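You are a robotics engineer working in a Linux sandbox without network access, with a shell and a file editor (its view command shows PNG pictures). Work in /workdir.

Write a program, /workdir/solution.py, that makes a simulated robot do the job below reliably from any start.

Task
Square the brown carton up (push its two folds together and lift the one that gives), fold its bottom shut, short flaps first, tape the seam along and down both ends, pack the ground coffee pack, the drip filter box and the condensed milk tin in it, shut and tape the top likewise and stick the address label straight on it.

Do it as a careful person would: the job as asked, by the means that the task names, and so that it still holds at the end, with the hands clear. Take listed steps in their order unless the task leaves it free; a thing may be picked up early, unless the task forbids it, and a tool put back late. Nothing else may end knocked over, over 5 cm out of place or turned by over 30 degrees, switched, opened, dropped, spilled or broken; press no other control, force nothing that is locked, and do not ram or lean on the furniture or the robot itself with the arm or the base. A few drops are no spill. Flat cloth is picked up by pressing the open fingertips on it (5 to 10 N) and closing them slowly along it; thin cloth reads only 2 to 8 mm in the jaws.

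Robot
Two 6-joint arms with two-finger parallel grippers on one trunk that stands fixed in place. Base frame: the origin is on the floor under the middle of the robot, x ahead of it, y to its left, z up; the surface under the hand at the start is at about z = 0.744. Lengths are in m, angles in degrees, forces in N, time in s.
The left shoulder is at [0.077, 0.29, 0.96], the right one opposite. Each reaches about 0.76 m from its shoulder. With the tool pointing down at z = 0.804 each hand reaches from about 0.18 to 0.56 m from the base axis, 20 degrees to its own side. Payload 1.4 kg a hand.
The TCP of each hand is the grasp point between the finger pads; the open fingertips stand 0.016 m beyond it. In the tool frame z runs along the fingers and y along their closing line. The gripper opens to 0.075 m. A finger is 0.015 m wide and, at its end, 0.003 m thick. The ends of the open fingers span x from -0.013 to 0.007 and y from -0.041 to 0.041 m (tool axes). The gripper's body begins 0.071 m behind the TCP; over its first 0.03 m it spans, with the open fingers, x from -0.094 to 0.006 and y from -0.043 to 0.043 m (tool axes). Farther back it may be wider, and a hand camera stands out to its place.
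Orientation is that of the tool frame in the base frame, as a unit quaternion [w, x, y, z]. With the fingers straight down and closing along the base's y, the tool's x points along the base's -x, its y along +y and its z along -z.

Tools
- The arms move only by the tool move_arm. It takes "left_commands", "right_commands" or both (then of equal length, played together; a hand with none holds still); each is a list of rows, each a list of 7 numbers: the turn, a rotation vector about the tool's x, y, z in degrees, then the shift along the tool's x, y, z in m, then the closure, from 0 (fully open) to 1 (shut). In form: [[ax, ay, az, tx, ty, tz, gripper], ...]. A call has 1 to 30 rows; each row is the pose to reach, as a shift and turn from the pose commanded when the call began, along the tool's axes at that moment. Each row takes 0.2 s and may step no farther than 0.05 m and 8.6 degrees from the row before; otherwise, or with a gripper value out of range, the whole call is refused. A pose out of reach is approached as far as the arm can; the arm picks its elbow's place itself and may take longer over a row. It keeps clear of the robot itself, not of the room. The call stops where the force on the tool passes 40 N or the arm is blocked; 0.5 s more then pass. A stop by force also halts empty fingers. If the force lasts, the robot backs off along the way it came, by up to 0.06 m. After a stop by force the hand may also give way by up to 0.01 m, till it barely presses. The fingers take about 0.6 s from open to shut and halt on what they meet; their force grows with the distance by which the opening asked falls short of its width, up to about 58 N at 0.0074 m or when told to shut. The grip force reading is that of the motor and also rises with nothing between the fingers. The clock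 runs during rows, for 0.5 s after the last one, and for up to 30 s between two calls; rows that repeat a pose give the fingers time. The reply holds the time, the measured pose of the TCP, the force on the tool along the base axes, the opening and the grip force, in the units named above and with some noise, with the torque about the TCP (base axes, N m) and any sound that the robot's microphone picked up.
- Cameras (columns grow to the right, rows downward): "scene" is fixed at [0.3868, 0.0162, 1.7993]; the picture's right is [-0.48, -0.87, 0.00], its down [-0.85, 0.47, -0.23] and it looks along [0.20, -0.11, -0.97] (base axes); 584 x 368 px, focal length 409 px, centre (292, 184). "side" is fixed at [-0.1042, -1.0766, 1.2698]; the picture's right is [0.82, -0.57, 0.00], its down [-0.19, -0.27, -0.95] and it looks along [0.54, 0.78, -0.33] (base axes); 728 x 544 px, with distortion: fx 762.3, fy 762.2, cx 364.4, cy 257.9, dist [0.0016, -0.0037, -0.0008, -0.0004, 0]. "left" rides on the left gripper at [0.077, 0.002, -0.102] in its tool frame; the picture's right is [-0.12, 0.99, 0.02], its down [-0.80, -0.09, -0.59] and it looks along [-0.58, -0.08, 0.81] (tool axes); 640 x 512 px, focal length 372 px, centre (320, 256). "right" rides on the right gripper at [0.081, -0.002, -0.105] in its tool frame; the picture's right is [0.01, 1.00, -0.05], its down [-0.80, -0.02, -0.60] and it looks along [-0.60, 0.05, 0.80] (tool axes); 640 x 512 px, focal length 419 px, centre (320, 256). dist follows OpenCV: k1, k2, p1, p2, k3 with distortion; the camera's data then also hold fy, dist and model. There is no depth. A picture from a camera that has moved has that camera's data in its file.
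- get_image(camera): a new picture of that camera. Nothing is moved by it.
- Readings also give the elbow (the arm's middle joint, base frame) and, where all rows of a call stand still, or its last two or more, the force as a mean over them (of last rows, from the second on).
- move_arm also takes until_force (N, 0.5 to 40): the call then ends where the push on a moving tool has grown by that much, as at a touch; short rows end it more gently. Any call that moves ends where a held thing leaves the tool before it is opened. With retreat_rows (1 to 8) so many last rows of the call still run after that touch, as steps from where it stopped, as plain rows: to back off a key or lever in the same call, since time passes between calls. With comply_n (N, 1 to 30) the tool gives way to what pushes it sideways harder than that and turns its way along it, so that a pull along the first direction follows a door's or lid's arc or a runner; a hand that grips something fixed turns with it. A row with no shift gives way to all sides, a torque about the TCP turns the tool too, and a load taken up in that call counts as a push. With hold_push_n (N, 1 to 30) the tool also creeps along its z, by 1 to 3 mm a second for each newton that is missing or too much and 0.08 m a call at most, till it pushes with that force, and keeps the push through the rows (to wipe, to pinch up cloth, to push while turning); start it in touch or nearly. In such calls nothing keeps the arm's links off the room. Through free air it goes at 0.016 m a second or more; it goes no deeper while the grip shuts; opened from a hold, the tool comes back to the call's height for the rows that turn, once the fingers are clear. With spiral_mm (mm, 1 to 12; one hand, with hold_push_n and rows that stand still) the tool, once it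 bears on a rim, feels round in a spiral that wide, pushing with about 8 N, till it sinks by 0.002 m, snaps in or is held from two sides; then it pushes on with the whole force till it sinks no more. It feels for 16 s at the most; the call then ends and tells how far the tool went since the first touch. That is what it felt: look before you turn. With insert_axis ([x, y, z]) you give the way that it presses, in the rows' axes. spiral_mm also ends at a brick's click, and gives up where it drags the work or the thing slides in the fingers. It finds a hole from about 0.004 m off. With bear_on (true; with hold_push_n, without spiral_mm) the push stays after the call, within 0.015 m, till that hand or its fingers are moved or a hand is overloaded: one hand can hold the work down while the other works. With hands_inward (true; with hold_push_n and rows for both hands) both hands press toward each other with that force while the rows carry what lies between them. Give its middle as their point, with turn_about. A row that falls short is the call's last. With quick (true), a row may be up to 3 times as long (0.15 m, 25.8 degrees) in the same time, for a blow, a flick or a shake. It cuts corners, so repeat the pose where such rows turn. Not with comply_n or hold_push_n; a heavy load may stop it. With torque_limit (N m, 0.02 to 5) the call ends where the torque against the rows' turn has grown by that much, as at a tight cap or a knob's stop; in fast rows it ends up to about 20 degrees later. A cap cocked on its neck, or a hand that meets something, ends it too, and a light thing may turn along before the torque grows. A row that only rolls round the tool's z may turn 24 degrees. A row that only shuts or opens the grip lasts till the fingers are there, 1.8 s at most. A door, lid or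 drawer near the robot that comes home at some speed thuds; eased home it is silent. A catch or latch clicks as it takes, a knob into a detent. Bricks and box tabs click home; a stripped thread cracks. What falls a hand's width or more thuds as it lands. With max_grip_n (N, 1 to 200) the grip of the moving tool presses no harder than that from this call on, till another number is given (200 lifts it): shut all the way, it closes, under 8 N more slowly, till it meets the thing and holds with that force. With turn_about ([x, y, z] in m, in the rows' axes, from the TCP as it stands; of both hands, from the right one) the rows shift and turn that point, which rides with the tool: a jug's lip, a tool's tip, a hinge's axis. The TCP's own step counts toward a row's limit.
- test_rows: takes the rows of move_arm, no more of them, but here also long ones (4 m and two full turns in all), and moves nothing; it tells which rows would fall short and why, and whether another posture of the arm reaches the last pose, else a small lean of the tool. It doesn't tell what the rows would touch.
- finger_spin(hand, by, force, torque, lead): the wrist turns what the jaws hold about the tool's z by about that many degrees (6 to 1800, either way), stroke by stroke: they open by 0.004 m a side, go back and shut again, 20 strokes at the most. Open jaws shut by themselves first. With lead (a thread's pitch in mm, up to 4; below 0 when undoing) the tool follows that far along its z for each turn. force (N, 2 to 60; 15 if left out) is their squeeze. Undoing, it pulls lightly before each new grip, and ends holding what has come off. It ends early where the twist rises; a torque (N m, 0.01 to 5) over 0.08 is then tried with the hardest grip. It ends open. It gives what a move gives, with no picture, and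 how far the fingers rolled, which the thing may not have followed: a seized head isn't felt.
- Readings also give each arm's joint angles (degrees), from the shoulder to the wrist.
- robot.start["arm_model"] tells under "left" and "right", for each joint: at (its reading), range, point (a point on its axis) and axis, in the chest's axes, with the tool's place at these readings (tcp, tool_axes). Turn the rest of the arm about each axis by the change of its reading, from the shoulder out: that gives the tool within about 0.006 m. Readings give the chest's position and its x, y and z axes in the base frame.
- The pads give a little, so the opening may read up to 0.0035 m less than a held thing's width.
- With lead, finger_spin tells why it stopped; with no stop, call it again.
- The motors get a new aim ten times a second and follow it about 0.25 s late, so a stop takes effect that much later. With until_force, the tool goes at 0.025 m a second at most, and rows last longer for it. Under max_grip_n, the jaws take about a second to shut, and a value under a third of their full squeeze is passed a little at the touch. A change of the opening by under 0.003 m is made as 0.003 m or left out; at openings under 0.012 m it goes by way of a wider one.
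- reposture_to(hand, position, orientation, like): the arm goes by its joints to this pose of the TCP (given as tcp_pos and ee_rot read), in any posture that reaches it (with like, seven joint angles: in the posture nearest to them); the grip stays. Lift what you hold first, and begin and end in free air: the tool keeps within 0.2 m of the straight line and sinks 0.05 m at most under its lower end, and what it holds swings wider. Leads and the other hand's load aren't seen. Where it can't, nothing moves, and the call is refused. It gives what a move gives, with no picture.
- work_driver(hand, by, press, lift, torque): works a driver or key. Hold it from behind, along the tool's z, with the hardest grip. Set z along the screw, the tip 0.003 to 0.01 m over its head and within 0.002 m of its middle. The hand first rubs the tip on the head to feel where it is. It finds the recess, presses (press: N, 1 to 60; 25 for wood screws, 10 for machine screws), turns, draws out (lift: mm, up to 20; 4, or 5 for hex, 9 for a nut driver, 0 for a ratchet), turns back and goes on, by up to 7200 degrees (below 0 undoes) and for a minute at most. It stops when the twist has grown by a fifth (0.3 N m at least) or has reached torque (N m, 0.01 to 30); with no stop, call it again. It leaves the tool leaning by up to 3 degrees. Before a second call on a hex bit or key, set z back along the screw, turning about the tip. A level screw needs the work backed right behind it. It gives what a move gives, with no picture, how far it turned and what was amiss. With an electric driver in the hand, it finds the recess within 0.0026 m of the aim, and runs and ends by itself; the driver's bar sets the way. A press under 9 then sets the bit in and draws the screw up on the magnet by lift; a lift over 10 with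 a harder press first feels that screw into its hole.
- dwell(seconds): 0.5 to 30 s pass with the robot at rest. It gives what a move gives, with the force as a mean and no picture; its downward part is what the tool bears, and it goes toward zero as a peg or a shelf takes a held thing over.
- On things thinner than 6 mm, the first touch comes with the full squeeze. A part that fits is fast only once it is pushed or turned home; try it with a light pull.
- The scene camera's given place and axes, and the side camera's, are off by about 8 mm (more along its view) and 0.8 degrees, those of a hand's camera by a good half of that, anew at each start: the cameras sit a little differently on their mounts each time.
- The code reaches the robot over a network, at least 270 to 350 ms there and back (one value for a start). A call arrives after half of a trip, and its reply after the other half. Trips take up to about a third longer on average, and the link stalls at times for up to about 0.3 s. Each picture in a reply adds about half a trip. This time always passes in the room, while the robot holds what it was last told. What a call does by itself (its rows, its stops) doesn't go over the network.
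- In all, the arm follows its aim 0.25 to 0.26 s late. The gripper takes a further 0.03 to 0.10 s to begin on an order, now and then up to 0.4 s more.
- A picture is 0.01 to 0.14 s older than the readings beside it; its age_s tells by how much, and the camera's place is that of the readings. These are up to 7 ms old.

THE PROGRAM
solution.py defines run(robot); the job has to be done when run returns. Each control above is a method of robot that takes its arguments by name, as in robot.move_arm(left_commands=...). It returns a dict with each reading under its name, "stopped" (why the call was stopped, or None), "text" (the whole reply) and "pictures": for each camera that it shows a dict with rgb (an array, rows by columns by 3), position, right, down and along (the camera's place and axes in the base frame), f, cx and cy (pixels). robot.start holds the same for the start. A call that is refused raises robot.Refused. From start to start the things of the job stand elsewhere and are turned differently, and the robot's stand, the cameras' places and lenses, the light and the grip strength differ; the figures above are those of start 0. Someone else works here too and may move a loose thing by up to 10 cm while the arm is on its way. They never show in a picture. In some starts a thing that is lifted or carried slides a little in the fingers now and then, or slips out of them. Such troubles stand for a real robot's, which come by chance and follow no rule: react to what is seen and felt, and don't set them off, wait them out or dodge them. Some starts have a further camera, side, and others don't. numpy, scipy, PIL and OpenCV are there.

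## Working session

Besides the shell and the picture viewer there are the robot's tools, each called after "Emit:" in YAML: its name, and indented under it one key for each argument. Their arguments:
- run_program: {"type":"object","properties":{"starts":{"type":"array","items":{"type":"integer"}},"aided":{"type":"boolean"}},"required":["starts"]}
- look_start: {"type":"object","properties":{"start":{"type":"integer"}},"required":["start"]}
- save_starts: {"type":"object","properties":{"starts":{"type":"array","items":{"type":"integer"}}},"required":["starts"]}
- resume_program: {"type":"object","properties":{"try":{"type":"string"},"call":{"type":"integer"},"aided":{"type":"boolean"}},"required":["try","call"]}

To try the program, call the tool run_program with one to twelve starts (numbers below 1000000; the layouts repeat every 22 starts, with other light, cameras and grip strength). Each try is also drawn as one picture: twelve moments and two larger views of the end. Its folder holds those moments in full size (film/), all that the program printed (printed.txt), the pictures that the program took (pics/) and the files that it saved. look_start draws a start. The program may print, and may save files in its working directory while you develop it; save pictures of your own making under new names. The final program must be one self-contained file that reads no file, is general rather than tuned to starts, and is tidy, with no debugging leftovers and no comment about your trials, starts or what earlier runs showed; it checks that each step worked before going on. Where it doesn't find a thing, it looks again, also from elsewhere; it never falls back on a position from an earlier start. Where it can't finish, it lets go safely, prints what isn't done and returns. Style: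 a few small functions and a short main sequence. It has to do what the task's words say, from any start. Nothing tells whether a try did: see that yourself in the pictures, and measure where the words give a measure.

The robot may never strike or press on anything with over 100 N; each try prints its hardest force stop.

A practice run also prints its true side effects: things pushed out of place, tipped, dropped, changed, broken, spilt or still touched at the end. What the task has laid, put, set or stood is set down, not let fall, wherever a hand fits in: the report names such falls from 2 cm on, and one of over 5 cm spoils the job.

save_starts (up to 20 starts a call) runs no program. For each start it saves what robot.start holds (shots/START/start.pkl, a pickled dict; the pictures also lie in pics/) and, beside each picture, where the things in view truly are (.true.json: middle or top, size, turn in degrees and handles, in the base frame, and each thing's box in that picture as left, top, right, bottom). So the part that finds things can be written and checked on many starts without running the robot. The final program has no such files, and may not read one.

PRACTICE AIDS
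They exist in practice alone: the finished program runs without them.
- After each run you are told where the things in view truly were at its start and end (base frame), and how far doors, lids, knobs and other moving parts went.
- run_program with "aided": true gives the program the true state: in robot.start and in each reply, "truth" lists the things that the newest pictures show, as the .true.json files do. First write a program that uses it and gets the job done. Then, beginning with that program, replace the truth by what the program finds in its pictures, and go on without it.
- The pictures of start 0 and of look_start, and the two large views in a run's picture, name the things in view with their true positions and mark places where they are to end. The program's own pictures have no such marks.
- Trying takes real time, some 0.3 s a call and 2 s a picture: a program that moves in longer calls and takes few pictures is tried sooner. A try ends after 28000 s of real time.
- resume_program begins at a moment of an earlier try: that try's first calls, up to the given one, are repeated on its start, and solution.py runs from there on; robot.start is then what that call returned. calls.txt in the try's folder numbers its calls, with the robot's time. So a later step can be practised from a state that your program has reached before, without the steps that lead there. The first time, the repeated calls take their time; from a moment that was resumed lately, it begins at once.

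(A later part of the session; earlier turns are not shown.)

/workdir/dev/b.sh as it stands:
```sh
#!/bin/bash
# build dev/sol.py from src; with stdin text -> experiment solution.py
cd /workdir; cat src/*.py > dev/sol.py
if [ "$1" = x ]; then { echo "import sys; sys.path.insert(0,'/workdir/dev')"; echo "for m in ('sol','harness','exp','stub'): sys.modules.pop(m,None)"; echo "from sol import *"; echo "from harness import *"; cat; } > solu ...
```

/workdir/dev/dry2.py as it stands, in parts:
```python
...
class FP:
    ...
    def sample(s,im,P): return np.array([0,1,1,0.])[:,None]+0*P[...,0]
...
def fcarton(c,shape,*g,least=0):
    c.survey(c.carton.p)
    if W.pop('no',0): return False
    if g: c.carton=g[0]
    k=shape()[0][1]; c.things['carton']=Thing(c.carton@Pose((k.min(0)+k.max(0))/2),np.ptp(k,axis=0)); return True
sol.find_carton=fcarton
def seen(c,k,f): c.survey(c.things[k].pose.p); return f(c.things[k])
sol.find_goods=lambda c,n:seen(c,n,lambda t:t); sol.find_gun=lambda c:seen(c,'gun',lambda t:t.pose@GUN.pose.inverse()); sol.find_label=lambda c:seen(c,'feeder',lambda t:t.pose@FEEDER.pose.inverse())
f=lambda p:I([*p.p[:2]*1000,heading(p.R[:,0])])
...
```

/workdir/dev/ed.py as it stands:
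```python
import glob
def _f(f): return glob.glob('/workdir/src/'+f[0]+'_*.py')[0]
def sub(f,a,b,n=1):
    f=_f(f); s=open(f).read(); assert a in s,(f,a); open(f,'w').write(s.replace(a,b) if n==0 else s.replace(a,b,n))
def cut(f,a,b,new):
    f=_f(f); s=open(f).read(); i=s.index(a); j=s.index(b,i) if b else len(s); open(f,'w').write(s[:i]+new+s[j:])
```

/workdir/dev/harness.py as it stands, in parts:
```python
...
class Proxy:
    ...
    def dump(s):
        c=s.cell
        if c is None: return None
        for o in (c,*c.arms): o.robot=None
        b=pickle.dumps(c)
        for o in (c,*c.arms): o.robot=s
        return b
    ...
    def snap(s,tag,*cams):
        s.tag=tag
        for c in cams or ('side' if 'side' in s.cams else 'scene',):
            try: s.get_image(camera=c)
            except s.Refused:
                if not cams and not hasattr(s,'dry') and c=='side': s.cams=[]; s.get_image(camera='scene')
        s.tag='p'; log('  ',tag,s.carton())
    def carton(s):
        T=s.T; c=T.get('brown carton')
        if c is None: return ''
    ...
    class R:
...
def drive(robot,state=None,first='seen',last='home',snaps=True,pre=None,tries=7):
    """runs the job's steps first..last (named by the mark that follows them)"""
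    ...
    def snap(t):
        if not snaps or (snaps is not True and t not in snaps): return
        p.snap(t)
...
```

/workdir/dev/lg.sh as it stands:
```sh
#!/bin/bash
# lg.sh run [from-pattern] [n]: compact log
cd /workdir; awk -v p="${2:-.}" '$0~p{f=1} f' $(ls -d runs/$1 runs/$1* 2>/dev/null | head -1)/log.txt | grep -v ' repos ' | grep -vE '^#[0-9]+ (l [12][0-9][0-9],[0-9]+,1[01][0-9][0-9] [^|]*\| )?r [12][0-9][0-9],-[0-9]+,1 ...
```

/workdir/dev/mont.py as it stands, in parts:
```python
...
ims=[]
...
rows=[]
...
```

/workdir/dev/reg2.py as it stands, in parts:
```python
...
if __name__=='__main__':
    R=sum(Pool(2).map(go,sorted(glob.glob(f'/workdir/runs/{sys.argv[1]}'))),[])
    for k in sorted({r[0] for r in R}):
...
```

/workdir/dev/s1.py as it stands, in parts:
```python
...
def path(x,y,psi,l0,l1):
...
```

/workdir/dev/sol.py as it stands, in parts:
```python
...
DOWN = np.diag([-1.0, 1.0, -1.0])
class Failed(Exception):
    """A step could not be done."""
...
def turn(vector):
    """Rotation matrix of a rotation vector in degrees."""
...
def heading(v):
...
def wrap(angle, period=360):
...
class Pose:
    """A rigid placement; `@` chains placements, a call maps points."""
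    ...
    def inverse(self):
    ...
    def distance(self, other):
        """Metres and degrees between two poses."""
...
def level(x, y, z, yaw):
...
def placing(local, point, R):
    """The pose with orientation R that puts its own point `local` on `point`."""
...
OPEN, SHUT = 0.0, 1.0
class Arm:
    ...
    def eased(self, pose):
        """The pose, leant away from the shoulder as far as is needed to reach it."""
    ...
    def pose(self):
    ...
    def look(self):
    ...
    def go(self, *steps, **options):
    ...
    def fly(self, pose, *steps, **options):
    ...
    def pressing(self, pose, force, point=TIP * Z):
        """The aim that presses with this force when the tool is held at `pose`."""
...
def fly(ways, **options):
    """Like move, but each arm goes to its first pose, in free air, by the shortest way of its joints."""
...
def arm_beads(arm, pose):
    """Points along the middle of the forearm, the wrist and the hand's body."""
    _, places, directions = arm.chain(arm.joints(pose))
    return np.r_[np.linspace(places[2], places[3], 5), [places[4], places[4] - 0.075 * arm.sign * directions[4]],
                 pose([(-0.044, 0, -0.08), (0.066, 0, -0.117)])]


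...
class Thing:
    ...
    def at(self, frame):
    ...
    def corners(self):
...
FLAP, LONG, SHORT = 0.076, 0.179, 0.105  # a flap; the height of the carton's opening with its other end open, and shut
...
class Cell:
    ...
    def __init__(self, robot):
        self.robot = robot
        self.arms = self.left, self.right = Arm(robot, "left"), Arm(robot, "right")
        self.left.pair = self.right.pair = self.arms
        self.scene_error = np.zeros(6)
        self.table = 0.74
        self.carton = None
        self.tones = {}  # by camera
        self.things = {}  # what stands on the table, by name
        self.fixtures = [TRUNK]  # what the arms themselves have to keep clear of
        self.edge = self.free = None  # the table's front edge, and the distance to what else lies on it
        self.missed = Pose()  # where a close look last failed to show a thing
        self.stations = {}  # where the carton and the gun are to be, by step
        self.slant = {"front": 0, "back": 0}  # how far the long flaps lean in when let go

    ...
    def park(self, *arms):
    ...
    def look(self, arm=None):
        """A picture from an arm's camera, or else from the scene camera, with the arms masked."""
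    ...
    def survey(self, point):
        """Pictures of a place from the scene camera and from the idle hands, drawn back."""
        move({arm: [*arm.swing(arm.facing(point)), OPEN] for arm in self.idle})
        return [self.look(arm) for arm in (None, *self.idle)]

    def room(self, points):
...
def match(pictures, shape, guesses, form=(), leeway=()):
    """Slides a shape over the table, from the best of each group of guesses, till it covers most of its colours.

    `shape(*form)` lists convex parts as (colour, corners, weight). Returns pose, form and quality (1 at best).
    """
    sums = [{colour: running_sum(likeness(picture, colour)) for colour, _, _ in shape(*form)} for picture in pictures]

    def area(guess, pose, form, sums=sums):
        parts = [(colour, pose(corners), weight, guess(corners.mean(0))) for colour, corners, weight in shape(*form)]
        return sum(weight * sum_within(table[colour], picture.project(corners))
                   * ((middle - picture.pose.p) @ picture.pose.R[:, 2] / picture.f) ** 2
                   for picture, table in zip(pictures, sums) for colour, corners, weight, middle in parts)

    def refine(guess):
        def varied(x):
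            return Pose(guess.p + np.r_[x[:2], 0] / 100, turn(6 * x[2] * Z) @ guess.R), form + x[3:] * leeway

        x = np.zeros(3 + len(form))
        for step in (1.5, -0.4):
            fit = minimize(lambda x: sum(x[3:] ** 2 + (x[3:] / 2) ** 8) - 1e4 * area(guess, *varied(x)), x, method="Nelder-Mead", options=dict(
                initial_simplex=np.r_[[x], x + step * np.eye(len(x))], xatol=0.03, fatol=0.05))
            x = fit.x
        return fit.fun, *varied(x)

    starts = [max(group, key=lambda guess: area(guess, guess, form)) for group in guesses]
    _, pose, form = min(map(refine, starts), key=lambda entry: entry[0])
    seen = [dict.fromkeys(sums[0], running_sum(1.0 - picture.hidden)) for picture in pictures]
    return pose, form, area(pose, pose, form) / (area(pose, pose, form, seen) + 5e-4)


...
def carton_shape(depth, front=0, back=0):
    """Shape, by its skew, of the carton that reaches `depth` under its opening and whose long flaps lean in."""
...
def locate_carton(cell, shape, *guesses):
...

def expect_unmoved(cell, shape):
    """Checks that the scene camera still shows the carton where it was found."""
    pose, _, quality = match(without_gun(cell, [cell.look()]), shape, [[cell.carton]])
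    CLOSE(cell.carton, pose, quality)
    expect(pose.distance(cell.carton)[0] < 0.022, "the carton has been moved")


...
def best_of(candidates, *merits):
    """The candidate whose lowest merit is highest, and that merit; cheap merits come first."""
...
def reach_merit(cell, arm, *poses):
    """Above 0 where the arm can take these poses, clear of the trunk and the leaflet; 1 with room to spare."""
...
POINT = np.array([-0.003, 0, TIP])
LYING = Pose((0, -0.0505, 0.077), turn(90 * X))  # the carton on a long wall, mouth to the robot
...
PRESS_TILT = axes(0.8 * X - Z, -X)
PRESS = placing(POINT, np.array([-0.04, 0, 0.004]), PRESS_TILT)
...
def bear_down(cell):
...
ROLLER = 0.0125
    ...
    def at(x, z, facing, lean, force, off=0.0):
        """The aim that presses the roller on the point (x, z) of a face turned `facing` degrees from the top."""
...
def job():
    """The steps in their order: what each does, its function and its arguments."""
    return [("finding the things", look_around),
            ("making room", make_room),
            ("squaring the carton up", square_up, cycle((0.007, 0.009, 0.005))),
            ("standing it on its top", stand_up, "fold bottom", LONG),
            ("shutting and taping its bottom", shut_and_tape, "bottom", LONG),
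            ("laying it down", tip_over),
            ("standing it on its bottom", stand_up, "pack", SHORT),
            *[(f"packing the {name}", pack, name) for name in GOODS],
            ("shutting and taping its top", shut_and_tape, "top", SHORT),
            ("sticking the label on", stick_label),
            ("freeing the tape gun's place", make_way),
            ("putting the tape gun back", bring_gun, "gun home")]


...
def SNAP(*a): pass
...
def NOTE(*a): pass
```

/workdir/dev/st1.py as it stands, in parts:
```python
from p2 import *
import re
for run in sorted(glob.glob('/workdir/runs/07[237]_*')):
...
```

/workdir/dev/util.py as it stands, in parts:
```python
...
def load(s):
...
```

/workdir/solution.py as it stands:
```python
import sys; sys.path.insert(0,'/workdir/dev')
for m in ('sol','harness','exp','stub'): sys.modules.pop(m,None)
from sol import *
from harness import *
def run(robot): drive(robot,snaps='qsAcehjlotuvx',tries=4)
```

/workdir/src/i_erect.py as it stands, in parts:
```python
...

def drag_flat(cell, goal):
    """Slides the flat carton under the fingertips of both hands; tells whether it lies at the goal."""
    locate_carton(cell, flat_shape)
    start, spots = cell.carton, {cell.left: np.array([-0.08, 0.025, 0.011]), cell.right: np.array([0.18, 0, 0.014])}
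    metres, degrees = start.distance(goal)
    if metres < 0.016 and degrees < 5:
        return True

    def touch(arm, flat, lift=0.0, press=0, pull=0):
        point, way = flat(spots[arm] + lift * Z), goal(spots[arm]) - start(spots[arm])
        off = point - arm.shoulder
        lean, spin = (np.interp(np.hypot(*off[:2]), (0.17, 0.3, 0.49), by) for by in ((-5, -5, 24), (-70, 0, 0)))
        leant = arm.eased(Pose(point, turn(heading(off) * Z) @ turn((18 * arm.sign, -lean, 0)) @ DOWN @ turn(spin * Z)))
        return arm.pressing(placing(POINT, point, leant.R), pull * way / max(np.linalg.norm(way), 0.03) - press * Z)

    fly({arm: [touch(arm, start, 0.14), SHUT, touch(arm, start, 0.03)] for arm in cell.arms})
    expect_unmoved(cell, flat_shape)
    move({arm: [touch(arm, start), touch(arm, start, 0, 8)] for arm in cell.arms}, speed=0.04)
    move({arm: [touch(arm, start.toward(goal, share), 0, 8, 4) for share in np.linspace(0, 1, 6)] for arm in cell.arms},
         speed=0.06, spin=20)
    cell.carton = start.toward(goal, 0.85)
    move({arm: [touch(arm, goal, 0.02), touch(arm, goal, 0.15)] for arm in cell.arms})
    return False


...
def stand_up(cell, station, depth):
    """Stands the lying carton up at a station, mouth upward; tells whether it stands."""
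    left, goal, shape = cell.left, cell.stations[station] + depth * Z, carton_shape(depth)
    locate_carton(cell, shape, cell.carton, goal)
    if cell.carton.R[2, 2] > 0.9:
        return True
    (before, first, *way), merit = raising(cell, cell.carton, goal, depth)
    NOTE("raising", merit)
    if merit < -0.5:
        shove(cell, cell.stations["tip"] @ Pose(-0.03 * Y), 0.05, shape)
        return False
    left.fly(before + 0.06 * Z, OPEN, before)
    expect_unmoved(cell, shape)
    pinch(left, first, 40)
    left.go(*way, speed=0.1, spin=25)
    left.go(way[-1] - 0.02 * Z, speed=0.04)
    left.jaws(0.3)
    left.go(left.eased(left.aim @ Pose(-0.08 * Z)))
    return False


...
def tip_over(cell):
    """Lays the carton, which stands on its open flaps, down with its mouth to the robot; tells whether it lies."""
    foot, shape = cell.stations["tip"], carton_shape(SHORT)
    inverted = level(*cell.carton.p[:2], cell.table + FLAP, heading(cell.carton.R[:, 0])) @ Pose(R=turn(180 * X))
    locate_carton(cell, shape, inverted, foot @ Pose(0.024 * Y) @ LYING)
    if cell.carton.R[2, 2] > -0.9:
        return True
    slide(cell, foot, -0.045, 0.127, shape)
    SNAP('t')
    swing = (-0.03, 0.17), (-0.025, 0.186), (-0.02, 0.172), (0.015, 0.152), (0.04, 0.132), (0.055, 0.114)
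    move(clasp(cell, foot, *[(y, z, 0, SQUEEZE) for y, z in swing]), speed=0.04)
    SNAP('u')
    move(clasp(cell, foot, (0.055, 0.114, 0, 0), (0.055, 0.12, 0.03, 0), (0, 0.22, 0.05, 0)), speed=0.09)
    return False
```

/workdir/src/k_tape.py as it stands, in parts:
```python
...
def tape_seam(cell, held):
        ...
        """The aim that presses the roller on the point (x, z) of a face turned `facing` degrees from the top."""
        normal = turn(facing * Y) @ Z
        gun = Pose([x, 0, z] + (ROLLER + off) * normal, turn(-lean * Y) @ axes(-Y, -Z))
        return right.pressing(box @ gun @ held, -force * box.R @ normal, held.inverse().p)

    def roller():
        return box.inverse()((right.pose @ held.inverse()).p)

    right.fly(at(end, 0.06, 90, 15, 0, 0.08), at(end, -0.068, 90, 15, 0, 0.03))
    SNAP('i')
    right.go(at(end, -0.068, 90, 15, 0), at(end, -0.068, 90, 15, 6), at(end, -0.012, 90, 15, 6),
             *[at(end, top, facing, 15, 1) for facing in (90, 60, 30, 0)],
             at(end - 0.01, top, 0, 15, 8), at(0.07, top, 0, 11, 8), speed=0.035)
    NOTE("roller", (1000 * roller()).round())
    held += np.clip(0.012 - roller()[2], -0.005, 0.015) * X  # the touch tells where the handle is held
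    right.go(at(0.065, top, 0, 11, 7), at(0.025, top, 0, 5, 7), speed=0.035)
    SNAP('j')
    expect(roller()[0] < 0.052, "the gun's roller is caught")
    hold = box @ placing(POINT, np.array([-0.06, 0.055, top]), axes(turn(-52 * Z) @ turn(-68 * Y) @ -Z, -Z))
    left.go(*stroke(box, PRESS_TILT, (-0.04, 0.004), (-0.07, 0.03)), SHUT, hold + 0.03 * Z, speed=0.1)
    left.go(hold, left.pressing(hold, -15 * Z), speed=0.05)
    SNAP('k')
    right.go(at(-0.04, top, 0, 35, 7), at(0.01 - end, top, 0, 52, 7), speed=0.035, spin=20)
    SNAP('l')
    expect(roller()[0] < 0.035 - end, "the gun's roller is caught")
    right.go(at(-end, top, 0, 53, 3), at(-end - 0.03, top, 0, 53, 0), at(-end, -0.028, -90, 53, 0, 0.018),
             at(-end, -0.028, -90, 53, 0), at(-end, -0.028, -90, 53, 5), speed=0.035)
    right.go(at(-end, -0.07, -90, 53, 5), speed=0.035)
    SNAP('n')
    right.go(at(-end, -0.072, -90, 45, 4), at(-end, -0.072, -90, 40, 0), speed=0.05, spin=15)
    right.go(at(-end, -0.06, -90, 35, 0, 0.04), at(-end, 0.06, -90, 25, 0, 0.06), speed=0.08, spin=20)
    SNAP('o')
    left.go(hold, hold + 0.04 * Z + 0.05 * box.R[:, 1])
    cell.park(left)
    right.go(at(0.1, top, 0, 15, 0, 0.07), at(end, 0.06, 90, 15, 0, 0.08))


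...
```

```bash
cd /workdir/dev && cat > e1.py <<'E'
from ed import *
sub('c','pose([(-0.044, 0, -0.08), (0.066, 0, -0.117)])]','pose([(-0.044, -0.035, -0.085), (-0.044, 0.035, -0.085), (0.09, 0, -0.117)])]')
cut('i','    start, spots = cell.carton, {cell.left','    fly({arm: [touch(arm, start, 0.14)','''    start = cell.carton
    metres, degrees = start.distance(goal)
    if metres < 0.016 and degrees < 5:
        return True
    spots = {cell.left: np.array([-0.08, 0.025, 0.011])}
    spots[cell.right], _ = best_of(np.linspace((0.18, 0, 0.014), (0.14, 0.04, 0.014), 3),
                                   lambda spot: min(reach_merit(cell, cell.right, fingering(cell.right, start(spot + 0.06 * Z))), 0.7))

    def touch(arm, flat, lift=0.0, press=0, pull=0):
        way = goal(spots[arm]) - start(spots[arm])
        return arm.pressing(fingering(arm, flat(spots[arm] + lift * Z)), pull * way / max(np.linalg.norm(way), 0.03) - press * Z)

''')
sub('i','def drag_flat(','''def fingering(arm, point):
    """A pose with the fingertips down on a point, the camera turned off the trunk where that is near."""
    off = point - arm.shoulder
    lean, spin = (np.interp(np.hypot(*off[:2]), (0.19, 0.3, 0.49), by) for by in ((-5, -5, 24), (-75, 0, 0)))
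    leant = arm.eased(Pose(point, turn(heading(off) * Z) @ turn((18 * arm.sign, -lean, 0)) @ DOWN @ turn(spin * Z)))
    return placing(POINT, point, leant.R)


def drag_flat(''')
sub('n','cycle((0.007, 0.009, 0.005))','cycle((0.0105, 0.012, 0.009))')
sub('g','''        return fit.fun, *varied(x)
''','''        return varied(x)
''')
sub('g','''            fit = minimize(lambda x: sum(x[3:] ** 2 + (x[3:] / 2) ** 8) - 1e4 * area(guess, *varied(x)), x, method="Nelder-Mead", options=dict(
                initial_simplex=np.r_[[x], x + step * np.eye(len(x))], xatol=0.03, fatol=0.05))
            x = fit.x
''','''            x = minimize(lambda x: sum(x[3:] ** 2 + (x[3:] / 2) ** 8) - 1e4 * area(guess, *varied(x)), x, method="Nelder-Mead",
                         options=dict(initial_simplex=np.r_[[x], x + step * np.eye(len(x))], xatol=0.03, fatol=0.05)).x
''')
sub('g','_, pose, form = min(map(refine, starts), key=lambda entry: entry[0])','pose, form = max(map(refine, starts), key=lambda fit: area(fit[0], *fit))')
sub('f','''        return [self.look(arm) for arm in (None, *self.idle)]
''','''        self.pictures = [self.look(arm) for arm in (None, *self.idle)]
        return self.pictures
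''')
sub('f','''        self.tones = {}  # by camera
''','''        self.tones = {}  # by camera
        self.pictures = []  # of the last survey
''')
sub('g','def expect_unmoved(','''def locate_turned(cell, depth, *guesses):
    """Finds the carton and returns the tilt of its mouth: its top is dark at 0 degrees, plain at 90 and taped at 180."""
    locate_carton(cell, carton_shape(depth), *guesses)
    box = cell.things["carton"]
    foot = level(*box.pose.p[:2], cell.table, heading(cell.carton.R[:, 0]))
    top = foot(np.mgrid[-0.08:0.09:0.02, -0.04:0.05:0.01, 0:1].T[0] + np.ptp(box.corners()[:, 2]) * Z)
    stripes = np.array([picture.sample(picture.shades, top).mean(1) for picture in cell.pictures])
    tilt = 0 if np.nanmean(stripes[..., 2]) < -0.27 else 180 if np.nanmax(np.ptp(stripes[..., 0], axis=1)) > 0.25 else 90
    if abs(cell.carton.R[2, 2] - turn(tilt * X)[2, 2]) > 0.5:
        height = 0.077 if tilt == 90 else (FLAP + depth) / 2
        locate_carton(cell, carton_shape(depth), foot @ placing((FLAP - depth) / 2 * Z, height * Z, turn(tilt * X)))
    return tilt


def expect_unmoved(''')
sub('i','''    locate_carton(cell, shape, cell.carton, goal)
    if cell.carton.R[2, 2] > 0.9:
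        return True
''','''    if locate_turned(cell, depth, cell.carton, goal) == 0:
        return True
''')
sub('i','''    locate_carton(cell, shape, inverted, foot @ Pose(0.024 * Y) @ LYING)
    if cell.carton.R[2, 2] > -0.9:
''','''    if locate_turned(cell, SHORT, inverted, foot @ Pose(0.024 * Y) @ LYING) < 180:
''')
sub('i','''    left.fly(before + 0.06 * Z, OPEN, before)
''','''    cell.park(cell.right)
    left.fly(before + 0.06 * Z, OPEN, before)
''')
E
python3 e1.py; sed -i 's/        b=pickle.dumps(c)/        pics=getattr(c,"pictures",[]); c.pictures=[]; b=pickle.dumps(c); c.pictures=pics/' harness.py
python3 - <<'E'
s=open('/workdir/dev/dry2.py').read()
s=s.replace("sol.find_carton=fcarton","sol.find_carton=fcarton\ndef fturn(c,d,*g): fcarton(c,carton_shape(d),*g); return round(np.degrees(np.arccos(c.carton.R[2,2].clip(-1,1))))\nsol.locate_turned=fturn")
open('/workdir/dev/dry2.py','w').write(s)
E
cd .. && dev/b.sh && cd dev && OMP_NUM_THREADS=1 python3 dry2.py 2>&1 | cut -c1-330
```

```text
0 (18s) rest 550,-550,30 m0.67; flat 410,-180,-104 m0.40; [bottom: rq3-2@fold_short_flaps:1517 lq2-13@press_shut:1588]; grou:l460,-50,160; drip:l435,0,-140; cond:l435,-25,0
1 (20s) rest 550,-550,30 m0.75; flat 450,-100,-88 m0.27; grou:l435,225,80; cond:l535,275,0; [bottom: rq3-1@fold_short_flaps:1517 lq2-8@press_shut:1588]; grou:l435,25,-60; drip:l435,-25,40; cond:l435,0,140
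2 (20s) rest 575,-500,40 m0.69; flat 430,-180,-104 m0.39; [tube: lq2-3@raise_walls:1385]; grou:l385,-50,40; drip:l360,100,160; cond:l360,-25,0; slide 400,-140,-100
3 (19s) rest 550,-525,30 m0.64; flat 450,-80,-80 m0.55; [inverted: lq2-18@stand_up:1418]; [bottom: rq3-1@fold_short_flaps:1517 lq2-5@press_shut:1588]; grou:l385,-50,40; [coffee: lq3-17@let_go:1089]; cond:l335,25,0; slide 420,-120,-100
4 (20s) rest 425,-600,10 m0.66; flat 410,-140,-104 m0.30; drip:l435,150,100; [bottom: lq2-5@press_shut:1588]; drip:l335,-50,40; cond:l335,-75,0
5 (19s) rest 175,-550,-20 m0.74; flat 410,-160,-104 m0.25; grou:l585,150,-20; [bottom: rq3-2@fold_short_flaps:1517 lq2-14@press_shut:1588]; grou:l410,-25,40; drip:l410,-50,0; cond:l410,-25,160
6 (22s) rest 550,-525,40 m0.65; flat 450,-140,-104 m0.45; [tube: lq2-4@square_up:1349]; [bottom: lq2-3@press_shut:1588]; grou:l360,-50,20; drip:l335,-75,20; cond:l335,-75,60; slide 420,-160,-70; [way: rq3-4@slide:1436 rq2-6@slide:1436]
7 (18s) rest 550,-550,30 m0.65; flat 450,-100,-88 m0.40; grou:l460,275,-100; [bottom: rq3-2@fold_short_flaps:1517 lq2-14@press_shut:1588]; grou:l435,0,80; drip:l460,0,140; cond:l460,-50,0
8 (19s) rest 550,-600,20 m-0.11; flat 410,-160,-104 m0.25; drip:l660,175,60; [bottom: rq3-1@fold_short_flaps:1517 lq2-8@press_shut:1588]; grou:l460,-25,120; drip:l435,-50,20; cond:l435,-25,60
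9 (21s) rest 550,-550,30 m0.59; flat 430,-160,-104 m0.48; [room: rq2-15@let_go:1089]; [bottom: lq2-2@press_shut:1588 rq3-4@pick:1067 rq2-14@pick:1067]; grou:l385,-50,60; [coffee: rq3-2@pick:1067]; drip:l385,-25,40; cond:l385,-50,0; [top: rq3-4@pick:1067 rq2-14@pick:1067]; slide 420,-100,-100; [way: rq3-4@slide:1436 rq2-4@slide:1
10 (23s) rest 600,-400,60 m0.16; flat 430,-40,-112 m0.38; [room: rq2-14@set_down:1100]; [tube: lq3-2@raise_walls:1385 lq2-5@square_up:1349]; [bottom: rq2-14@pick:1067]; grou:l360,-50,20; drip:l335,-50,0; cond:l335,-25,80; [top: rq2-14@fetch_gun:1678]; slide 460,-80,-100; [way: rq3-5@slide:1436 rq2-10@slide:1436]; [home: rq2-14@p
11 (19s) rest 450,-600,20 m0.59; flat 410,-180,-104 m0.40; grou:l435,-50,40; drip:l410,-25,120; cond:l410,-50,40; slide 420,-140,-90
12 (23s) rest 175,-525,20 m0.72; flat 430,-80,-112 m0.14; grou:l585,175,0; drip:l610,275,-140; cond:l660,100,-140; [room: lq2-13@set_down:1098]; [tube: lq2-10@square_up:1349]; [bottom: lq2-2@press_shut:1588]; grou:l385,-25,40; drip:l335,-75,40; cond:l335,-75,140; [tin: lq2-8@set_down:1098]
13 (47s) rest 150,-600,-50 m-1.04; flat 410,-120,-104 m0.23; grou:l535,150,140; cond:l610,200,140; raising 0.24; [bottom: lq2-1@press_shut:1588 rq5-16@pick:1079 rtrunk-32@set_down:1100]; grou:l360,-50,40; drip:l360,-50,20; cond:l360,-50,0; [top: rq5-16@pick:1079 rtrunk-32@set_down:1100]
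14 (19s) rest 550,-575,30 m0.67; flat 410,-200,-104 m0.30; grou:l435,-25,60; drip:l435,-50,20; cond:l435,-25,160; [tin: lq2-14@set_down:1098 lq3-1@set_down:1099]
15 (19s) rest 550,-500,40 m0.61; flat 430,-100,-112 m0.60; [tube: lq2-8@raise_walls:1385]; [bottom: rq3-2@fold_short_flaps:1517 lq2-14@press_shut:1588]; grou:l410,0,80; drip:l385,-25,0; cond:l385,-50,0; [tin: lq2-5@pick:1067]; slide 420,-80,-100
16 (18s) rest 575,-500,40 m0.70; flat 430,-180,-104 m0.39; [tube: lq2-4@raise_walls:1385]; grou:l435,-25,0; [coffee: lq2-2@let_go:1089]; drip:l435,-25,-140; cond:l410,-25,0
17 (19s) rest 450,-600,20 m0.72; flat 430,-160,-96 m0.54; grou:l385,-50,60; drip:l385,-50,20; cond:l385,-50,20
18 (19s) rest 500,-600,30 m0.71; flat 470,-140,-96 m0.50; grou:l385,0,80; drip:l385,-50,20; cond:l385,-50,0
19 (15s) rest 600,-475,40 m0.64; flat 450,-100,-96 m0.59; grou:l385,0,100; drip:l385,-50,100; [tin: rq2-18@pick:1067]; slide 460,-120,-90
20 (20s) rest 525,-525,30 m0.33; flat 430,-100,-104 m0.66; [bottom: rq3-1@fold_short_flaps:1517 lq2-7@press_shut:1588]; grou:l335,-25,100; drip:l335,-50,0; cond:l335,-25,0; slide 380,-140,-100
21 (19s) rest 575,-500,40 m0.70; flat 430,-180,-104 m0.39; [room: lq2-4@drag_flat:1337]; [tube: lq2-15@square_up:1349]; [bottom: rq2-6@fetch_gun:1678]; grou:l410,0,60; drip:l385,-25,0; cond:l385,-25,0; slide 420,-160,-100
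```

```bash
cd /workdir/dev && cat > e1.py <<'E'
from ed import *
cut('k','    right.fly(at(end, 0.06, 90, 15, 0, 0.08), at(end, -0.068','    SNAP(\'j\')','''    def feel(x, z, facing, lean):
        """Sets the roller on a face; returns how far before its expected place that was met."""
        right.go(at(x, z, facing, lean, 0), at(x, z, facing, lean, 7), speed=0.035)
        NOTE("feel", facing, (1000 * roller()).round())
        return np.clip((roller() - [x, 0, z]) @ turn(facing * Y) @ Z - ROLLER, -0.015, 0.004)

    right.fly(at(end, 0.06, 90, 15, 0, 0.08), at(end, -0.072, 90, 15, 0, 0.03))
    off = feel(end, -0.072, 90, 15)
    SNAP('i')
    right.go(at(end, -0.072, 90, 15, 6, off), at(end, -0.012, 90, 15, 6, off),
             *[at(end, top, facing, 15, 1, off * facing / 90) for facing in (90, 60, 30, 0)], speed=0.035)
    held -= feel(end - 0.008, top, 0, 15) * X
    right.go(at(end - 0.008, top, 0, 15, 7), at(0.025, top, 0, 5, 7), speed=0.035)
''')
cut('k','    right.go(at(-end, top, 0, 53, 3)','    right.go(at(-end, -0.06, -90, 35','''    right.go(at(-end, top, 0, 53, 3), at(-end - 0.03, top, 0, 53, 0), at(-end, -0.028, -90, 53, 0, 0.018), speed=0.035)
    off = feel(-end, -0.028, -90, 53)
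    right.go(at(-end, -0.028, -90, 53, 6, off), at(-end, -0.07, -90, 53, 6, off), speed=0.035)
    SNAP('n')
    right.go(at(-end, -0.072, -90, 45, 4, off), at(-end, -0.072, -90, 40, 0), speed=0.05, spin=15)
''')
E
python3 e1.py; cd ..; dev/b.sh x <<'E'
import os
def ps(cell, aside=0.0):
    import sol
    left = cell.left
    way = [cell.carton @ placing(POINT, np.array(point), PRESS_TILT) for point in (
        (-0.15, 0, 0.06), (-0.13, aside, 0.085), (-0.04, aside, 0.08), (-0.04, aside, 0.05), (-0.04, 0, 0.035))]
    left.fly(way[0], OPEN, *way[1:3]); sol.SNAP('g'); cell.robot.snap('G','left','scene')
    left.go(*way[3:], speed=0.05); sol.SNAP('g'); cell.robot.snap('G','left','scene')
    left.go(cell.carton @ PRESS, 0.3, speed=0.05); sol.SNAP('g')
    bear_down(cell); cell.robot.snap('G','left','scene')
    raise Failed('x')
def run(robot):
    import sol
    s=os.getcwd().split('start')[-1]
    if s in('60','3'):
        sol.press_shut=ps
        drive(robot,state=('077_start'+s,{'60':220,'3':565}[s]),first='bottom',last='bottom',snaps='g',pre=lambda p,c:(sol.SNAP('g'),ps(c,0.013)))
    else:
        end='top' if s=='59' else 'bottom'
        sol.shut=lambda *a:None
        drive(robot,state=('077_start'+s,'shut_'+end),first=end,last=end,snaps='ijln',tries=1)
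E
```

```text
(no output)
```

Emit:
resume_program:
  try: "077_start60"
  call: 220
  aided: true

```text
start 60: the program ran to its end; ended at 428 s after 14 calls; force stops 0; side effects: parcel back bottom is still touched; parcel front bottom is still touched; picture: runs/078_start60/film.png
truly, at the start (base frame, m): brown carton middle [0.436, -0.098, 0.736], turned -79.0 degrees; ground coffee pack middle [0.423, 0.283, 0.755], turned -97.0 degrees; brown carton inside top [0.392, -0.106, 0.813], turned -79.0 degrees; drip filter box middle [0.524, 0.223, 0.767], turned 29.0 degrees; condensed milk tin middle [0.456, 0.076, 0.765], turned 147.0 degrees; address label middle [0.669, 0.129, 0.81], turned -115.0 degrees; brown carton left bottom flap middle [0.346, -0.08, 0.743], turned to 0.0 degrees (shut 90.0, open 0.0); brown carton front bottom flap middle [0.349, -0.115, 0.736], turned to 0.0 degrees (shut 90.0, open 0.0); brown carton left wall middle [0.429, -0.063, 0.743], turned to 2.0 degrees (shut 90.0, open 0.0); brown carton back bottom flap middle [0.379, -0.262, 0.745], turned to 0.0 degrees (shut 90.0, open 0.0); brown carton back wall middle [0.466, -0.244, 0.745], turned to 178.0 degrees (shut 90.0, open 0.0); brown carton left top flap middle [0.512, -0.046, 0.743], turned to 0.0 degrees (shut 90.0, open 0.0); brown carton right bottom flap middle [0.39, -0.296, 0.739], turned to -0.0 degrees (shut 90.0, open 0.0); brown carton front top flap middle [0.523, -0.08, 0.736], turned to 0.0 degrees (shut 90.0, open 0.0); brown carton right wall middle [0.473, -0.279, 0.739], turned to 2.0 degrees (shut 90.0, open 0.0); brown carton back top flap middle [0.553, -0.227, 0.745], turned to 0.0 degrees (shut 90.0, open 0.0)
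truly, at the end (base frame, m): brown carton middle [0.371, -0.262, 0.861], turned -50.0 degrees; ground coffee pack middle [0.423, 0.283, 0.755], turned -97.0 degrees; brown carton inside top [0.429, -0.213, 0.906], turned -50.0 degrees; drip filter box middle [0.524, 0.223, 0.767], turned 29.0 degrees; condensed milk tin middle [0.456, 0.076, 0.765], turned 147.0 degrees; address label middle [0.669, 0.129, 0.81], turned -115.0 degrees; brown carton left bottom flap middle [0.382, -0.158, 0.908], turned to 90.0 degrees (shut 90.0, open 0.0); brown carton right bottom flap middle [0.478, -0.269, 0.908], turned to 90.0 degrees (shut 90.0, open 0.0); brown carton front bottom flap middle [0.4, -0.238, 0.911], turned to 90.3 degrees (shut 90.0, open 0.0); brown carton back bottom flap middle [0.46, -0.189, 0.912], turned to 88.8 degrees (shut 90.0, open 0.0); brown carton left wall middle [0.358, -0.128, 0.861], turned to 89.0 degrees (shut 90.0, open 0.0); brown carton right wall middle [0.503, -0.299, 0.861], turned to 89.0 degrees (shut 90.0, open 0.0); brown carton back wall middle [0.489, -0.165, 0.861], turned to 91.0 degrees (shut 90.0, open 0.0); brown carton left top flap middle [0.358, -0.128, 0.776], turned to 0.0 degrees (shut 90.0, open 0.0); brown carton right top flap middle [0.503, -0.299, 0.776], turned to -0.0 degrees (shut 90.0, open 0.0); brown carton front top flap middle [0.372, -0.261, 0.772], turned to 2.0 degrees (shut 90.0, open 0.0)
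truly, parts that move: brown carton left bottom flap turns from 90 (shut) to 0 (open) degrees: 0 at the start, 0 to 97.4 on the way, 90 at the end; brown carton front bottom flap turns from 90 (shut) to 0 (open) degrees: 0 at the start, -0.9 to 90.3 on the way, 90.3 at the end; brown carton left wall turns from 90 (shut) to 0 (open) degrees: 2 at the start, 2 to 135 on the way, 89 at the end; brown carton back bottom flap turns from 90 (shut) to 0 (open) degrees: 0 at the start, -11.5 to 88.8 on the way, 88.8 at the end; brown carton back wall turns from 90 (shut) to 0 (open) degrees: 178 at the start, 45 to 178 on the way, 91 at the end; brown carton left top flap turns from 90 (shut) to 0 (open) degrees: 0 at the start, 0 to 0 on the way, 0 at the end; brown carton right bottom flap turns from 90 (shut) to 0 (open) degrees: -0 at the start, -0 to 90 on the way, 90 at the end; brown carton front top flap turns from 90 (shut) to 0 (open) degrees: 0 at the start, -1.3 to 2 on the way, 2 at the end
FAILED x
```

Emit:
resume_program:
  try: "077_start62"
  call: 238
  aided: true

```text
start 62: the program ran to its end; ended at 578 s after 60 calls; force stops 0; side effects: none; picture: runs/079_start62/film.png
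truly, at the start (base frame, m): brown carton middle [0.459, -0.114, 0.733], turned -81.0 degrees; ground coffee pack middle [0.484, 0.262, 0.752], turned 146.0 degrees; brown carton inside top [0.415, -0.121, 0.809], turned -81.0 degrees; drip filter box middle [0.456, 0.131, 0.763], turned -86.0 degrees; condensed milk tin middle [0.604, 0.228, 0.758], turned -127.0 degrees; address label middle [0.674, 0.119, 0.806], turned -95.0 degrees; brown carton left bottom flap middle [0.37, -0.092, 0.739], turned to 0.0 degrees (shut 90.0, open 0.0); brown carton front bottom flap middle [0.371, -0.128, 0.733], turned to 0.0 degrees (shut 90.0, open 0.0); brown carton left wall middle [0.454, -0.079, 0.739], turned to 2.0 degrees (shut 90.0, open 0.0); brown carton back bottom flap middle [0.394, -0.276, 0.742], turned to 0.0 degrees (shut 90.0, open 0.0); brown carton right bottom flap middle [0.403, -0.31, 0.735], turned to -0.0 degrees (shut 90.0, open 0.0); brown carton back wall middle [0.482, -0.262, 0.742], turned to 178.0 degrees (shut 90.0, open 0.0); brown carton left top flap middle [0.538, -0.067, 0.739], turned to 0.0 degrees (shut 90.0, open 0.0); brown carton right wall middle [0.487, -0.297, 0.735], turned to 2.0 degrees (shut 90.0, open 0.0); brown carton front top flap middle [0.547, -0.101, 0.733], turned to 0.0 degrees (shut 90.0, open 0.0); brown carton back top flap middle [0.569, -0.249, 0.742], turned to 0.0 degrees (shut 90.0, open 0.0)
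truly, at the end (base frame, m): brown carton middle [0.392, -0.269, 0.857], turned -44.0 degrees; ground coffee pack middle [0.484, 0.262, 0.752], turned 146.0 degrees; brown carton inside top [0.445, -0.213, 0.902], turned -44.0 degrees; drip filter box middle [0.456, 0.131, 0.763], turned -86.0 degrees; condensed milk tin middle [0.604, 0.228, 0.758], turned -127.0 degrees; address label middle [0.674, 0.119, 0.806], turned -95.0 degrees; brown carton right bottom flap middle [0.499, -0.264, 0.906], turned to 86.9 degrees (shut 90.0, open 0.0); brown carton right wall middle [0.526, -0.29, 0.857], turned to 89.9 degrees (shut 90.0, open 0.0); brown carton front bottom flap middle [0.413, -0.248, 0.933], turned to 49.8 degrees (shut 90.0, open 0.0); brown carton back bottom flap middle [0.478, -0.179, 0.933], turned to 50.2 degrees (shut 90.0, open 0.0); brown carton right top flap middle [0.526, -0.291, 0.773], turned to -0.0 degrees (shut 90.0, open 0.0); brown carton back wall middle [0.498, -0.158, 0.857], turned to 90.1 degrees (shut 90.0, open 0.0); brown carton left bottom flap middle [0.392, -0.162, 0.906], turned to 87.0 degrees (shut 90.0, open 0.0); brown carton front top flap middle [0.393, -0.269, 0.769], turned to 0.4 degrees (shut 90.0, open 0.0); red tape gun middle [0.55, -0.592, 0.76], turned 30.0 degrees; brown carton back top flap middle [0.498, -0.158, 0.769], turned to 1.3 degrees (shut 90.0, open 0.0)
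truly, parts that move: brown carton left bottom flap turns from 90 (shut) to 0 (open) degrees: 0 at the start, 0 to 98.7 on the way, 87 at the end; brown carton front bottom flap turns from 90 (shut) to 0 (open) degrees: 0 at the start, -1.3 to 90.3 on the way, 49.8 at the end; brown carton left wall turns from 90 (shut) to 0 (open) degrees: 2 at the start, 2 to 135 on the way, 89.9 at the end; brown carton back bottom flap turns from 90 (shut) to 0 (open) degrees: 0 at the start, -11.3 to 90.3 on the way, 50.2 at the end; brown carton right bottom flap turns from 90 (shut) to 0 (open) degrees: -0 at the start, -0 to 91.4 on the way, 86.9 at the end; brown carton back wall turns from 90 (shut) to 0 (open) degrees: 178 at the start, 45 to 178 on the way, 90.1 at the end; brown carton left top flap turns from 90 (shut) to 0 (open) degrees: 0 at the start, 0 to 0 on the way, 0 at the end; brown carton right wall turns from 90 (shut) to 0 (open) degrees: 2 at the start, 2 to 135 on the way, 89.9 at the end
FAILED the tape has gaps
```

```bash
cd /workdir && W=150 dev/lg.sh 078; W=150 dev/lg.sh 079 CLOSE 32; cd dev; python3 tr.py 078 '*_g'; cd ..; python3 dev/mont.py 078 3 420 '*_G_left*' '*_g_side*'
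```

```text
   g [370,-257,861 yaw -49 tilt 90] bbf=34 fbf=82 lbf=89 lw=89 rbf=89
#222 l 403,-167,1005 d=2,-4,4/1 F=-3,4,-3 g=75
   g [372,-261,861 yaw -50 tilt 90] bbf=34 fbf=87 lw=89
   G [372,-261,861 yaw -50 tilt 90] bbf=34 fbf=87 lw=89
#226 l 394,-168,956 d=3,2,0/1 F=3,-5,3 g=75
   g [372,-261,861 yaw -50 tilt 90] bbf=50 fbf=87 lw=89
   G [372,-261,861 yaw -50 tilt 90] bbf=50 fbf=87 lw=89
#230 l 404,-174,935 d=13,-3,10/4 F=-2,4,2 g=53
   g [372,-262,861 yaw -50 tilt 90] bbf=75 fbf=87 ftf=1 lw=89
#232 l 399,-172,917 d=30,-32,38/12 F=-1,4,21 g=52
   G [371,-262,861 yaw -50 tilt 90] bbf=89 ftf=2 lw=89
FAILED x
MARK end 234
  CLOSE 1,-6 1 q=0.79
#315 r 492,-626,759 d=-3,-4,0/1 F=-6,6,4 g=75
#316 r 493,-627,757 d=-1,-5,-2/1 F=-1,-1,1 g=22
#317 r 493,-627,757 d=-1,-5,-2/1 F=0,0,1 g=22
#318 r 498,-625,1006 d=3,-2,7/1 F=1,0,-7 g=22
#319 l 394,-172,919 d=21,-27,41/12 F=0,3,24 g=53
#320 r 556,-347,1181 d=-1,1,6/1 F=6,-2,0 g=22
#321 r 519,-307,1045 d=-4,3,2/1 F=4,-2,-4 g=22
#323 r 504,-288,1046 d=28,-29,23/16 F=1,-7,-2 g=22
  NOTE feel 90 [123.   1. -69.]
   i [374,-278,857 yaw -48 tilt 90] btf=-6 lw=87
      roller 123,1,-69 axis -1,-57,0 lean 15 gun err 18,-5,-2
#325 r 495,-280,1131 d=2,-1,6/2 F=4,-1,-2 g=22
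#326 r 489,-273,1126 d=11,-1,25/7 F=-4,0,1 g=22
  NOTE feel 0 [103.  -3.  12.]
#327 r 465,-243,1128 d=12,-1,24/7 F=4,-2,5 g=22
   j [374,-278,857 yaw -48 tilt 90] btf=-6 lw=87
      roller 39,2,13 axis -1,-57,0 lean 7 gun err 12,-3,-2
#329 l 432,-114,948 d=-2,3,1/2 F=-5,4,0 g=0
#330 l 429,-116,914 d=7,-20,47/14 F=2,-1,20 g=0
#331 r 329,-95,1097 d=10,-4,26/7 F=1,0,5 g=22
#332 r 276,-38,1072 d=5,-9,13/6 F=0,-1,2 g=22
   l [378,-274,857 yaw -48 tilt 90] btf=2 fbf=50 ftf=2 lw=87
      roller -94,-6,13 axis -1,-57,1 lean 53 gun err 10,-1,-5
#334 r 248,-5,1031 d=1,-3,2/1 F=-1,0,-2 g=22
#335 r 262,-22,1028 d=-4,18,0/8 F=-4,4,-5 g=22
  NOTE feel -90 [-109.   -7.  -21.]
#336 r 271,-30,991 d=-4,17,5/6 F=-6,5,1 g=22
   n [408,-301,857 yaw -45 tilt 90] fbf=50 lw=92
      roller -92,-4,-58 axis 0,-57,1 lean 57 gun err 7,2,-6
#338 r 283,-41,1018 d=1,0,5/1 F=-1,0,-7 g=22
#339 r 275,-32,1174 d=0,0,9/2 F=-1,-1,-7 g=22
gauge -3,-5,-2
221_g_side box off 1,-1,0 82,89,34,89
    l -128,-2,9 {}
    r 49,-28,8 {'f': (-1, 1), 'r': (4, 1)}
223_g_side box off 6,-2,0 87,90,34,90
    l -41,54,84 -42,-26,84 {}
    r 47,-27,5 {'f': (-1, 1), 'r': (3, 0)}
227_g_side box off 6,-2,0 87,90,50,90
    l -46,47,36 -46,-32,34 {'b': (3, 0)}
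    r 47,-27,5 {'f': (-1, 1), 'r': (3, 0)}
231_g_side box off 7,-3,0 87,90,75,90
    l -36,40,15 -34,-17,13 {'f': (3, 1), 'b': (0, 0), 'l': (7, 1)}
    r 47,-26,5 {'f': (-1, 1), 'r': (3, 0)}
/workdir/runs/078_start60 7
```

View /workdir/pics/m.png

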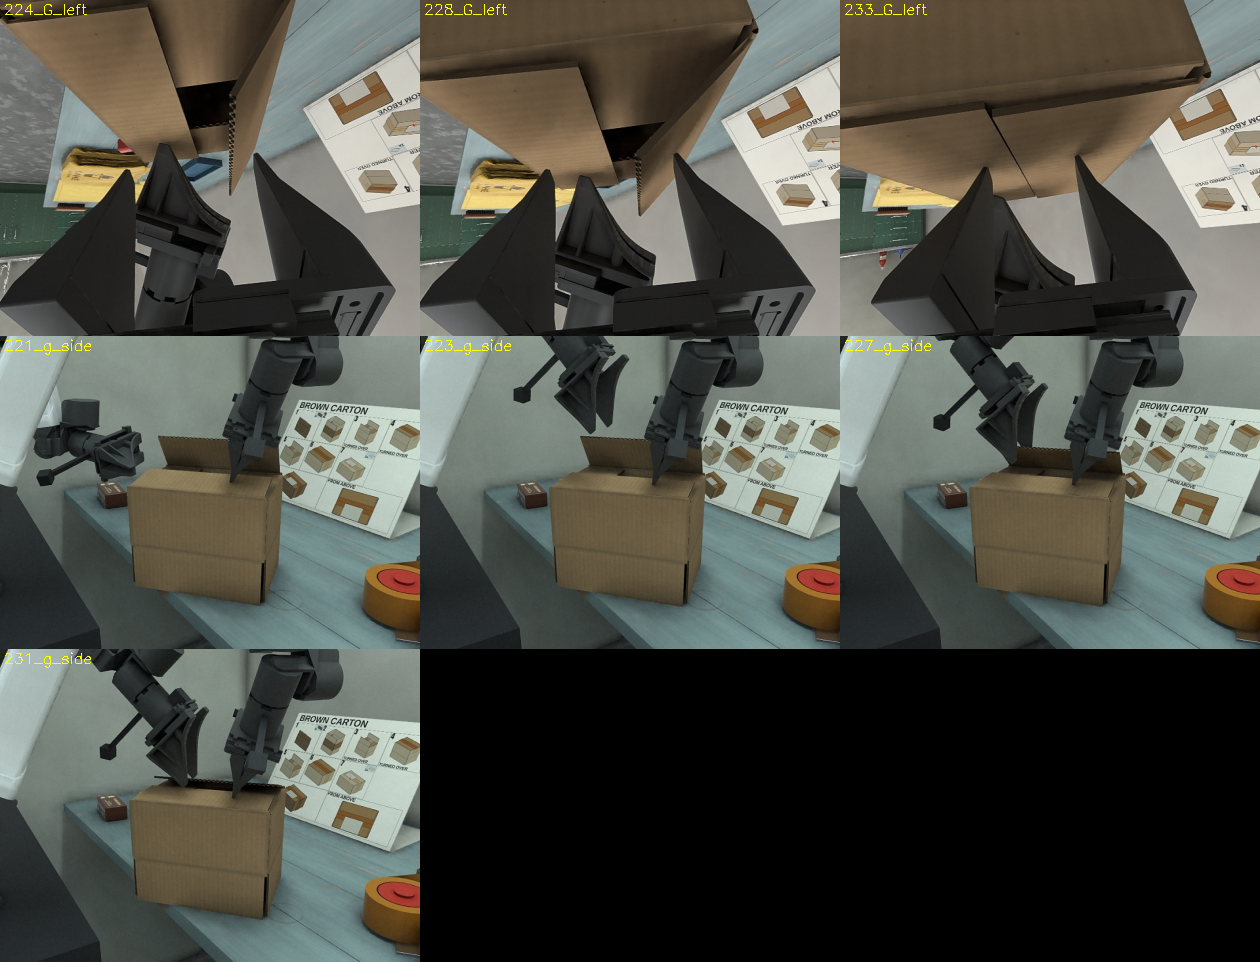

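```bash
cd /workdir/dev && cat > ro.py <<'E'
# ro.py runpat: true roller place in the true carton frame at tape snaps
from p2 import *
import re
for run in sorted(glob.glob(f'/workdir/runs/{sys.argv[1]}')):
    out=[]
    tapes=[(n,l) for n,l in [(0,l) for l in open(run+'/log.txt')]]
    n=0; ev=[]
    for l in open(run+'/log.txt'):
        if l[0]=='#': n=int(l[1:].split()[0])
        if 'NOTE tape' in l: ev.append((n,''.join('#' if x=='nan' or float(x)>8 else '.' for x in re.findall(r'-?\d+\.|nan',l))[::-1]+'\n      '))
    for f in sorted(glob.glob(f'{run}/*_[ijln]_s[ic]*.pkl')):
        T=pickle.load(open(f,'rb'))['T']; g=T['red tape gun']; t=T['brown carton']
        m=(np.array(t['centre'])+T['brown carton back wall']['centre'])/2+[0,0,.0505]
        B=level(*m,wrap(t['yaw']+50,180)-50).inverse(); c,h=B(g['centre']),B(g['handles'][0])
        d=c-h; a=np.arctan2(d[0],-d[2])+np.arctan2(.018,.0935); u=np.array([np.sin(a),d[1]/.0935,-np.cos(a)]); v=np.array([-np.cos(a),0,-np.sin(a)])
        d2=np.arctan2(d[0],-d[2])-np.arctan2(.018,.0935); u=np.array([np.sin(d2),d[1]/.0935,-np.cos(d2)]); v=np.array([np.cos(d2),0,np.sin(d2)])
        b=os.path.basename(f); ev.append((int(b[:3]),f"{b[4]} {I((c+.141*u-.05*v)*1000)} ln{np.degrees(d2):.0f} cant{57*u[1]:.0f} w{T['brown carton left wall']['now']:.0f} |"))
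    if ev: print(run[-11:].replace('_start',':'),*[e[1] for e in sorted(ev)],end='\r\n')
E
sed -i 's/^import re/import re,os/' ro.py; OMP_NUM_THREADS=1 python3 ro.py '07[79]*' | grep -v '^ *.\?$'; cd ..; W=150 dev/lg.sh 079 . 8
```

```text
/077:3 j 19,-4,15 ln5 cant0 w88 | l -104,-6,15 ln53 cant-1 w88 | ###############
       j 32,-1,14 ln6 cant0 w90 | l -94,0,15 ln53 cant1 w90 | ###############
077:51 j 21,16,14 ln4 cant3 w89 | l -104,6,13 ln52 cant2 w89 | ..#############
       j 24,-2,14 ln5 cant-0 w89 | l -102,-5,14 ln53 cant-0 w89 | ###############
077:59 j 20,-4,15 ln5 cant-1 w88 | l -104,-2,13 ln53 cant-2 w88 | ###############
       j 22,-4,14 ln5 cant-0 w89 | l -103,-3,14 ln53 cant-0 w89 | ##.############
       j 20,-3,14 ln5 cant-0 w89 | l -102,-3,13 ln52 cant-0 w89 | ###############
077:60 j 13,4,15 ln5 cant3 w89 | l -142,-31,-5 ln48 cant13 w89 | ...............
       j 36,1,15 ln7 cant1 w89 | j 35,-3,14 ln6 cant1 w89 |
077:61 j 21,8,14 ln5 cant0 w89 | l -100,-7,14 ln53 cant1 w89 | ###############
077:62 j 22,18,16 ln5 cant5 w87 | l -105,12,14 ln53 cant4 w87 | ..###########..
       j 21,5,15 ln5 cant4 w87 | l -109,1,13 ln53 cant3 w87 | ###############
       j 26,-1,15 ln6 cant2 w90 | l -101,-6,13 ln53 cant1 w90 | ###############
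077:63 j 21,5,15 ln5 cant1 w88 | l -100,-1,14 ln54 cant-0 w88 | ###############
       j 24,1,15 ln5 cant1 w90 | l -98,-5,13 ln53 cant0 w90 | ###############
079:62 i 130,15,-66 ln15 cant5 w87 | j 37,21,15 ln7 cant6 w87 | l -96,8,13 ln53 cant4 w87 | n -129,18,-60 ln57 cant3 w92 | ......#.#......
MARK shut_bottom 297
#298 r 434,-273,1017 d=195,-31,-70/41 F=2,0,1 g=75
  SEEN carton 430,-214 -48 -1 q=0.95 err 7,3,3/1 [377,-275,857 yaw -49 tilt 90] btf=-3 ftf=4 lw=87
  NOTE press [-44.   5.  -4.]
#301 r 498,-396,989 d=285,-18,-92/41 F=-2,1,-1 g=75
  SEEN red ta 532,-571 24  q=0.72 err 1,11/-4 old
#304 r 539,-390,992 d=74,234,132/155 F=-4,1,-2 g=75 right OOR: row 2 (row 2: joint 4 at its end (1 is at the shoulder); short by 0.01 m and 3.0 degree
  NOTE STOPPED fetch_gun a pose was out of reach
```

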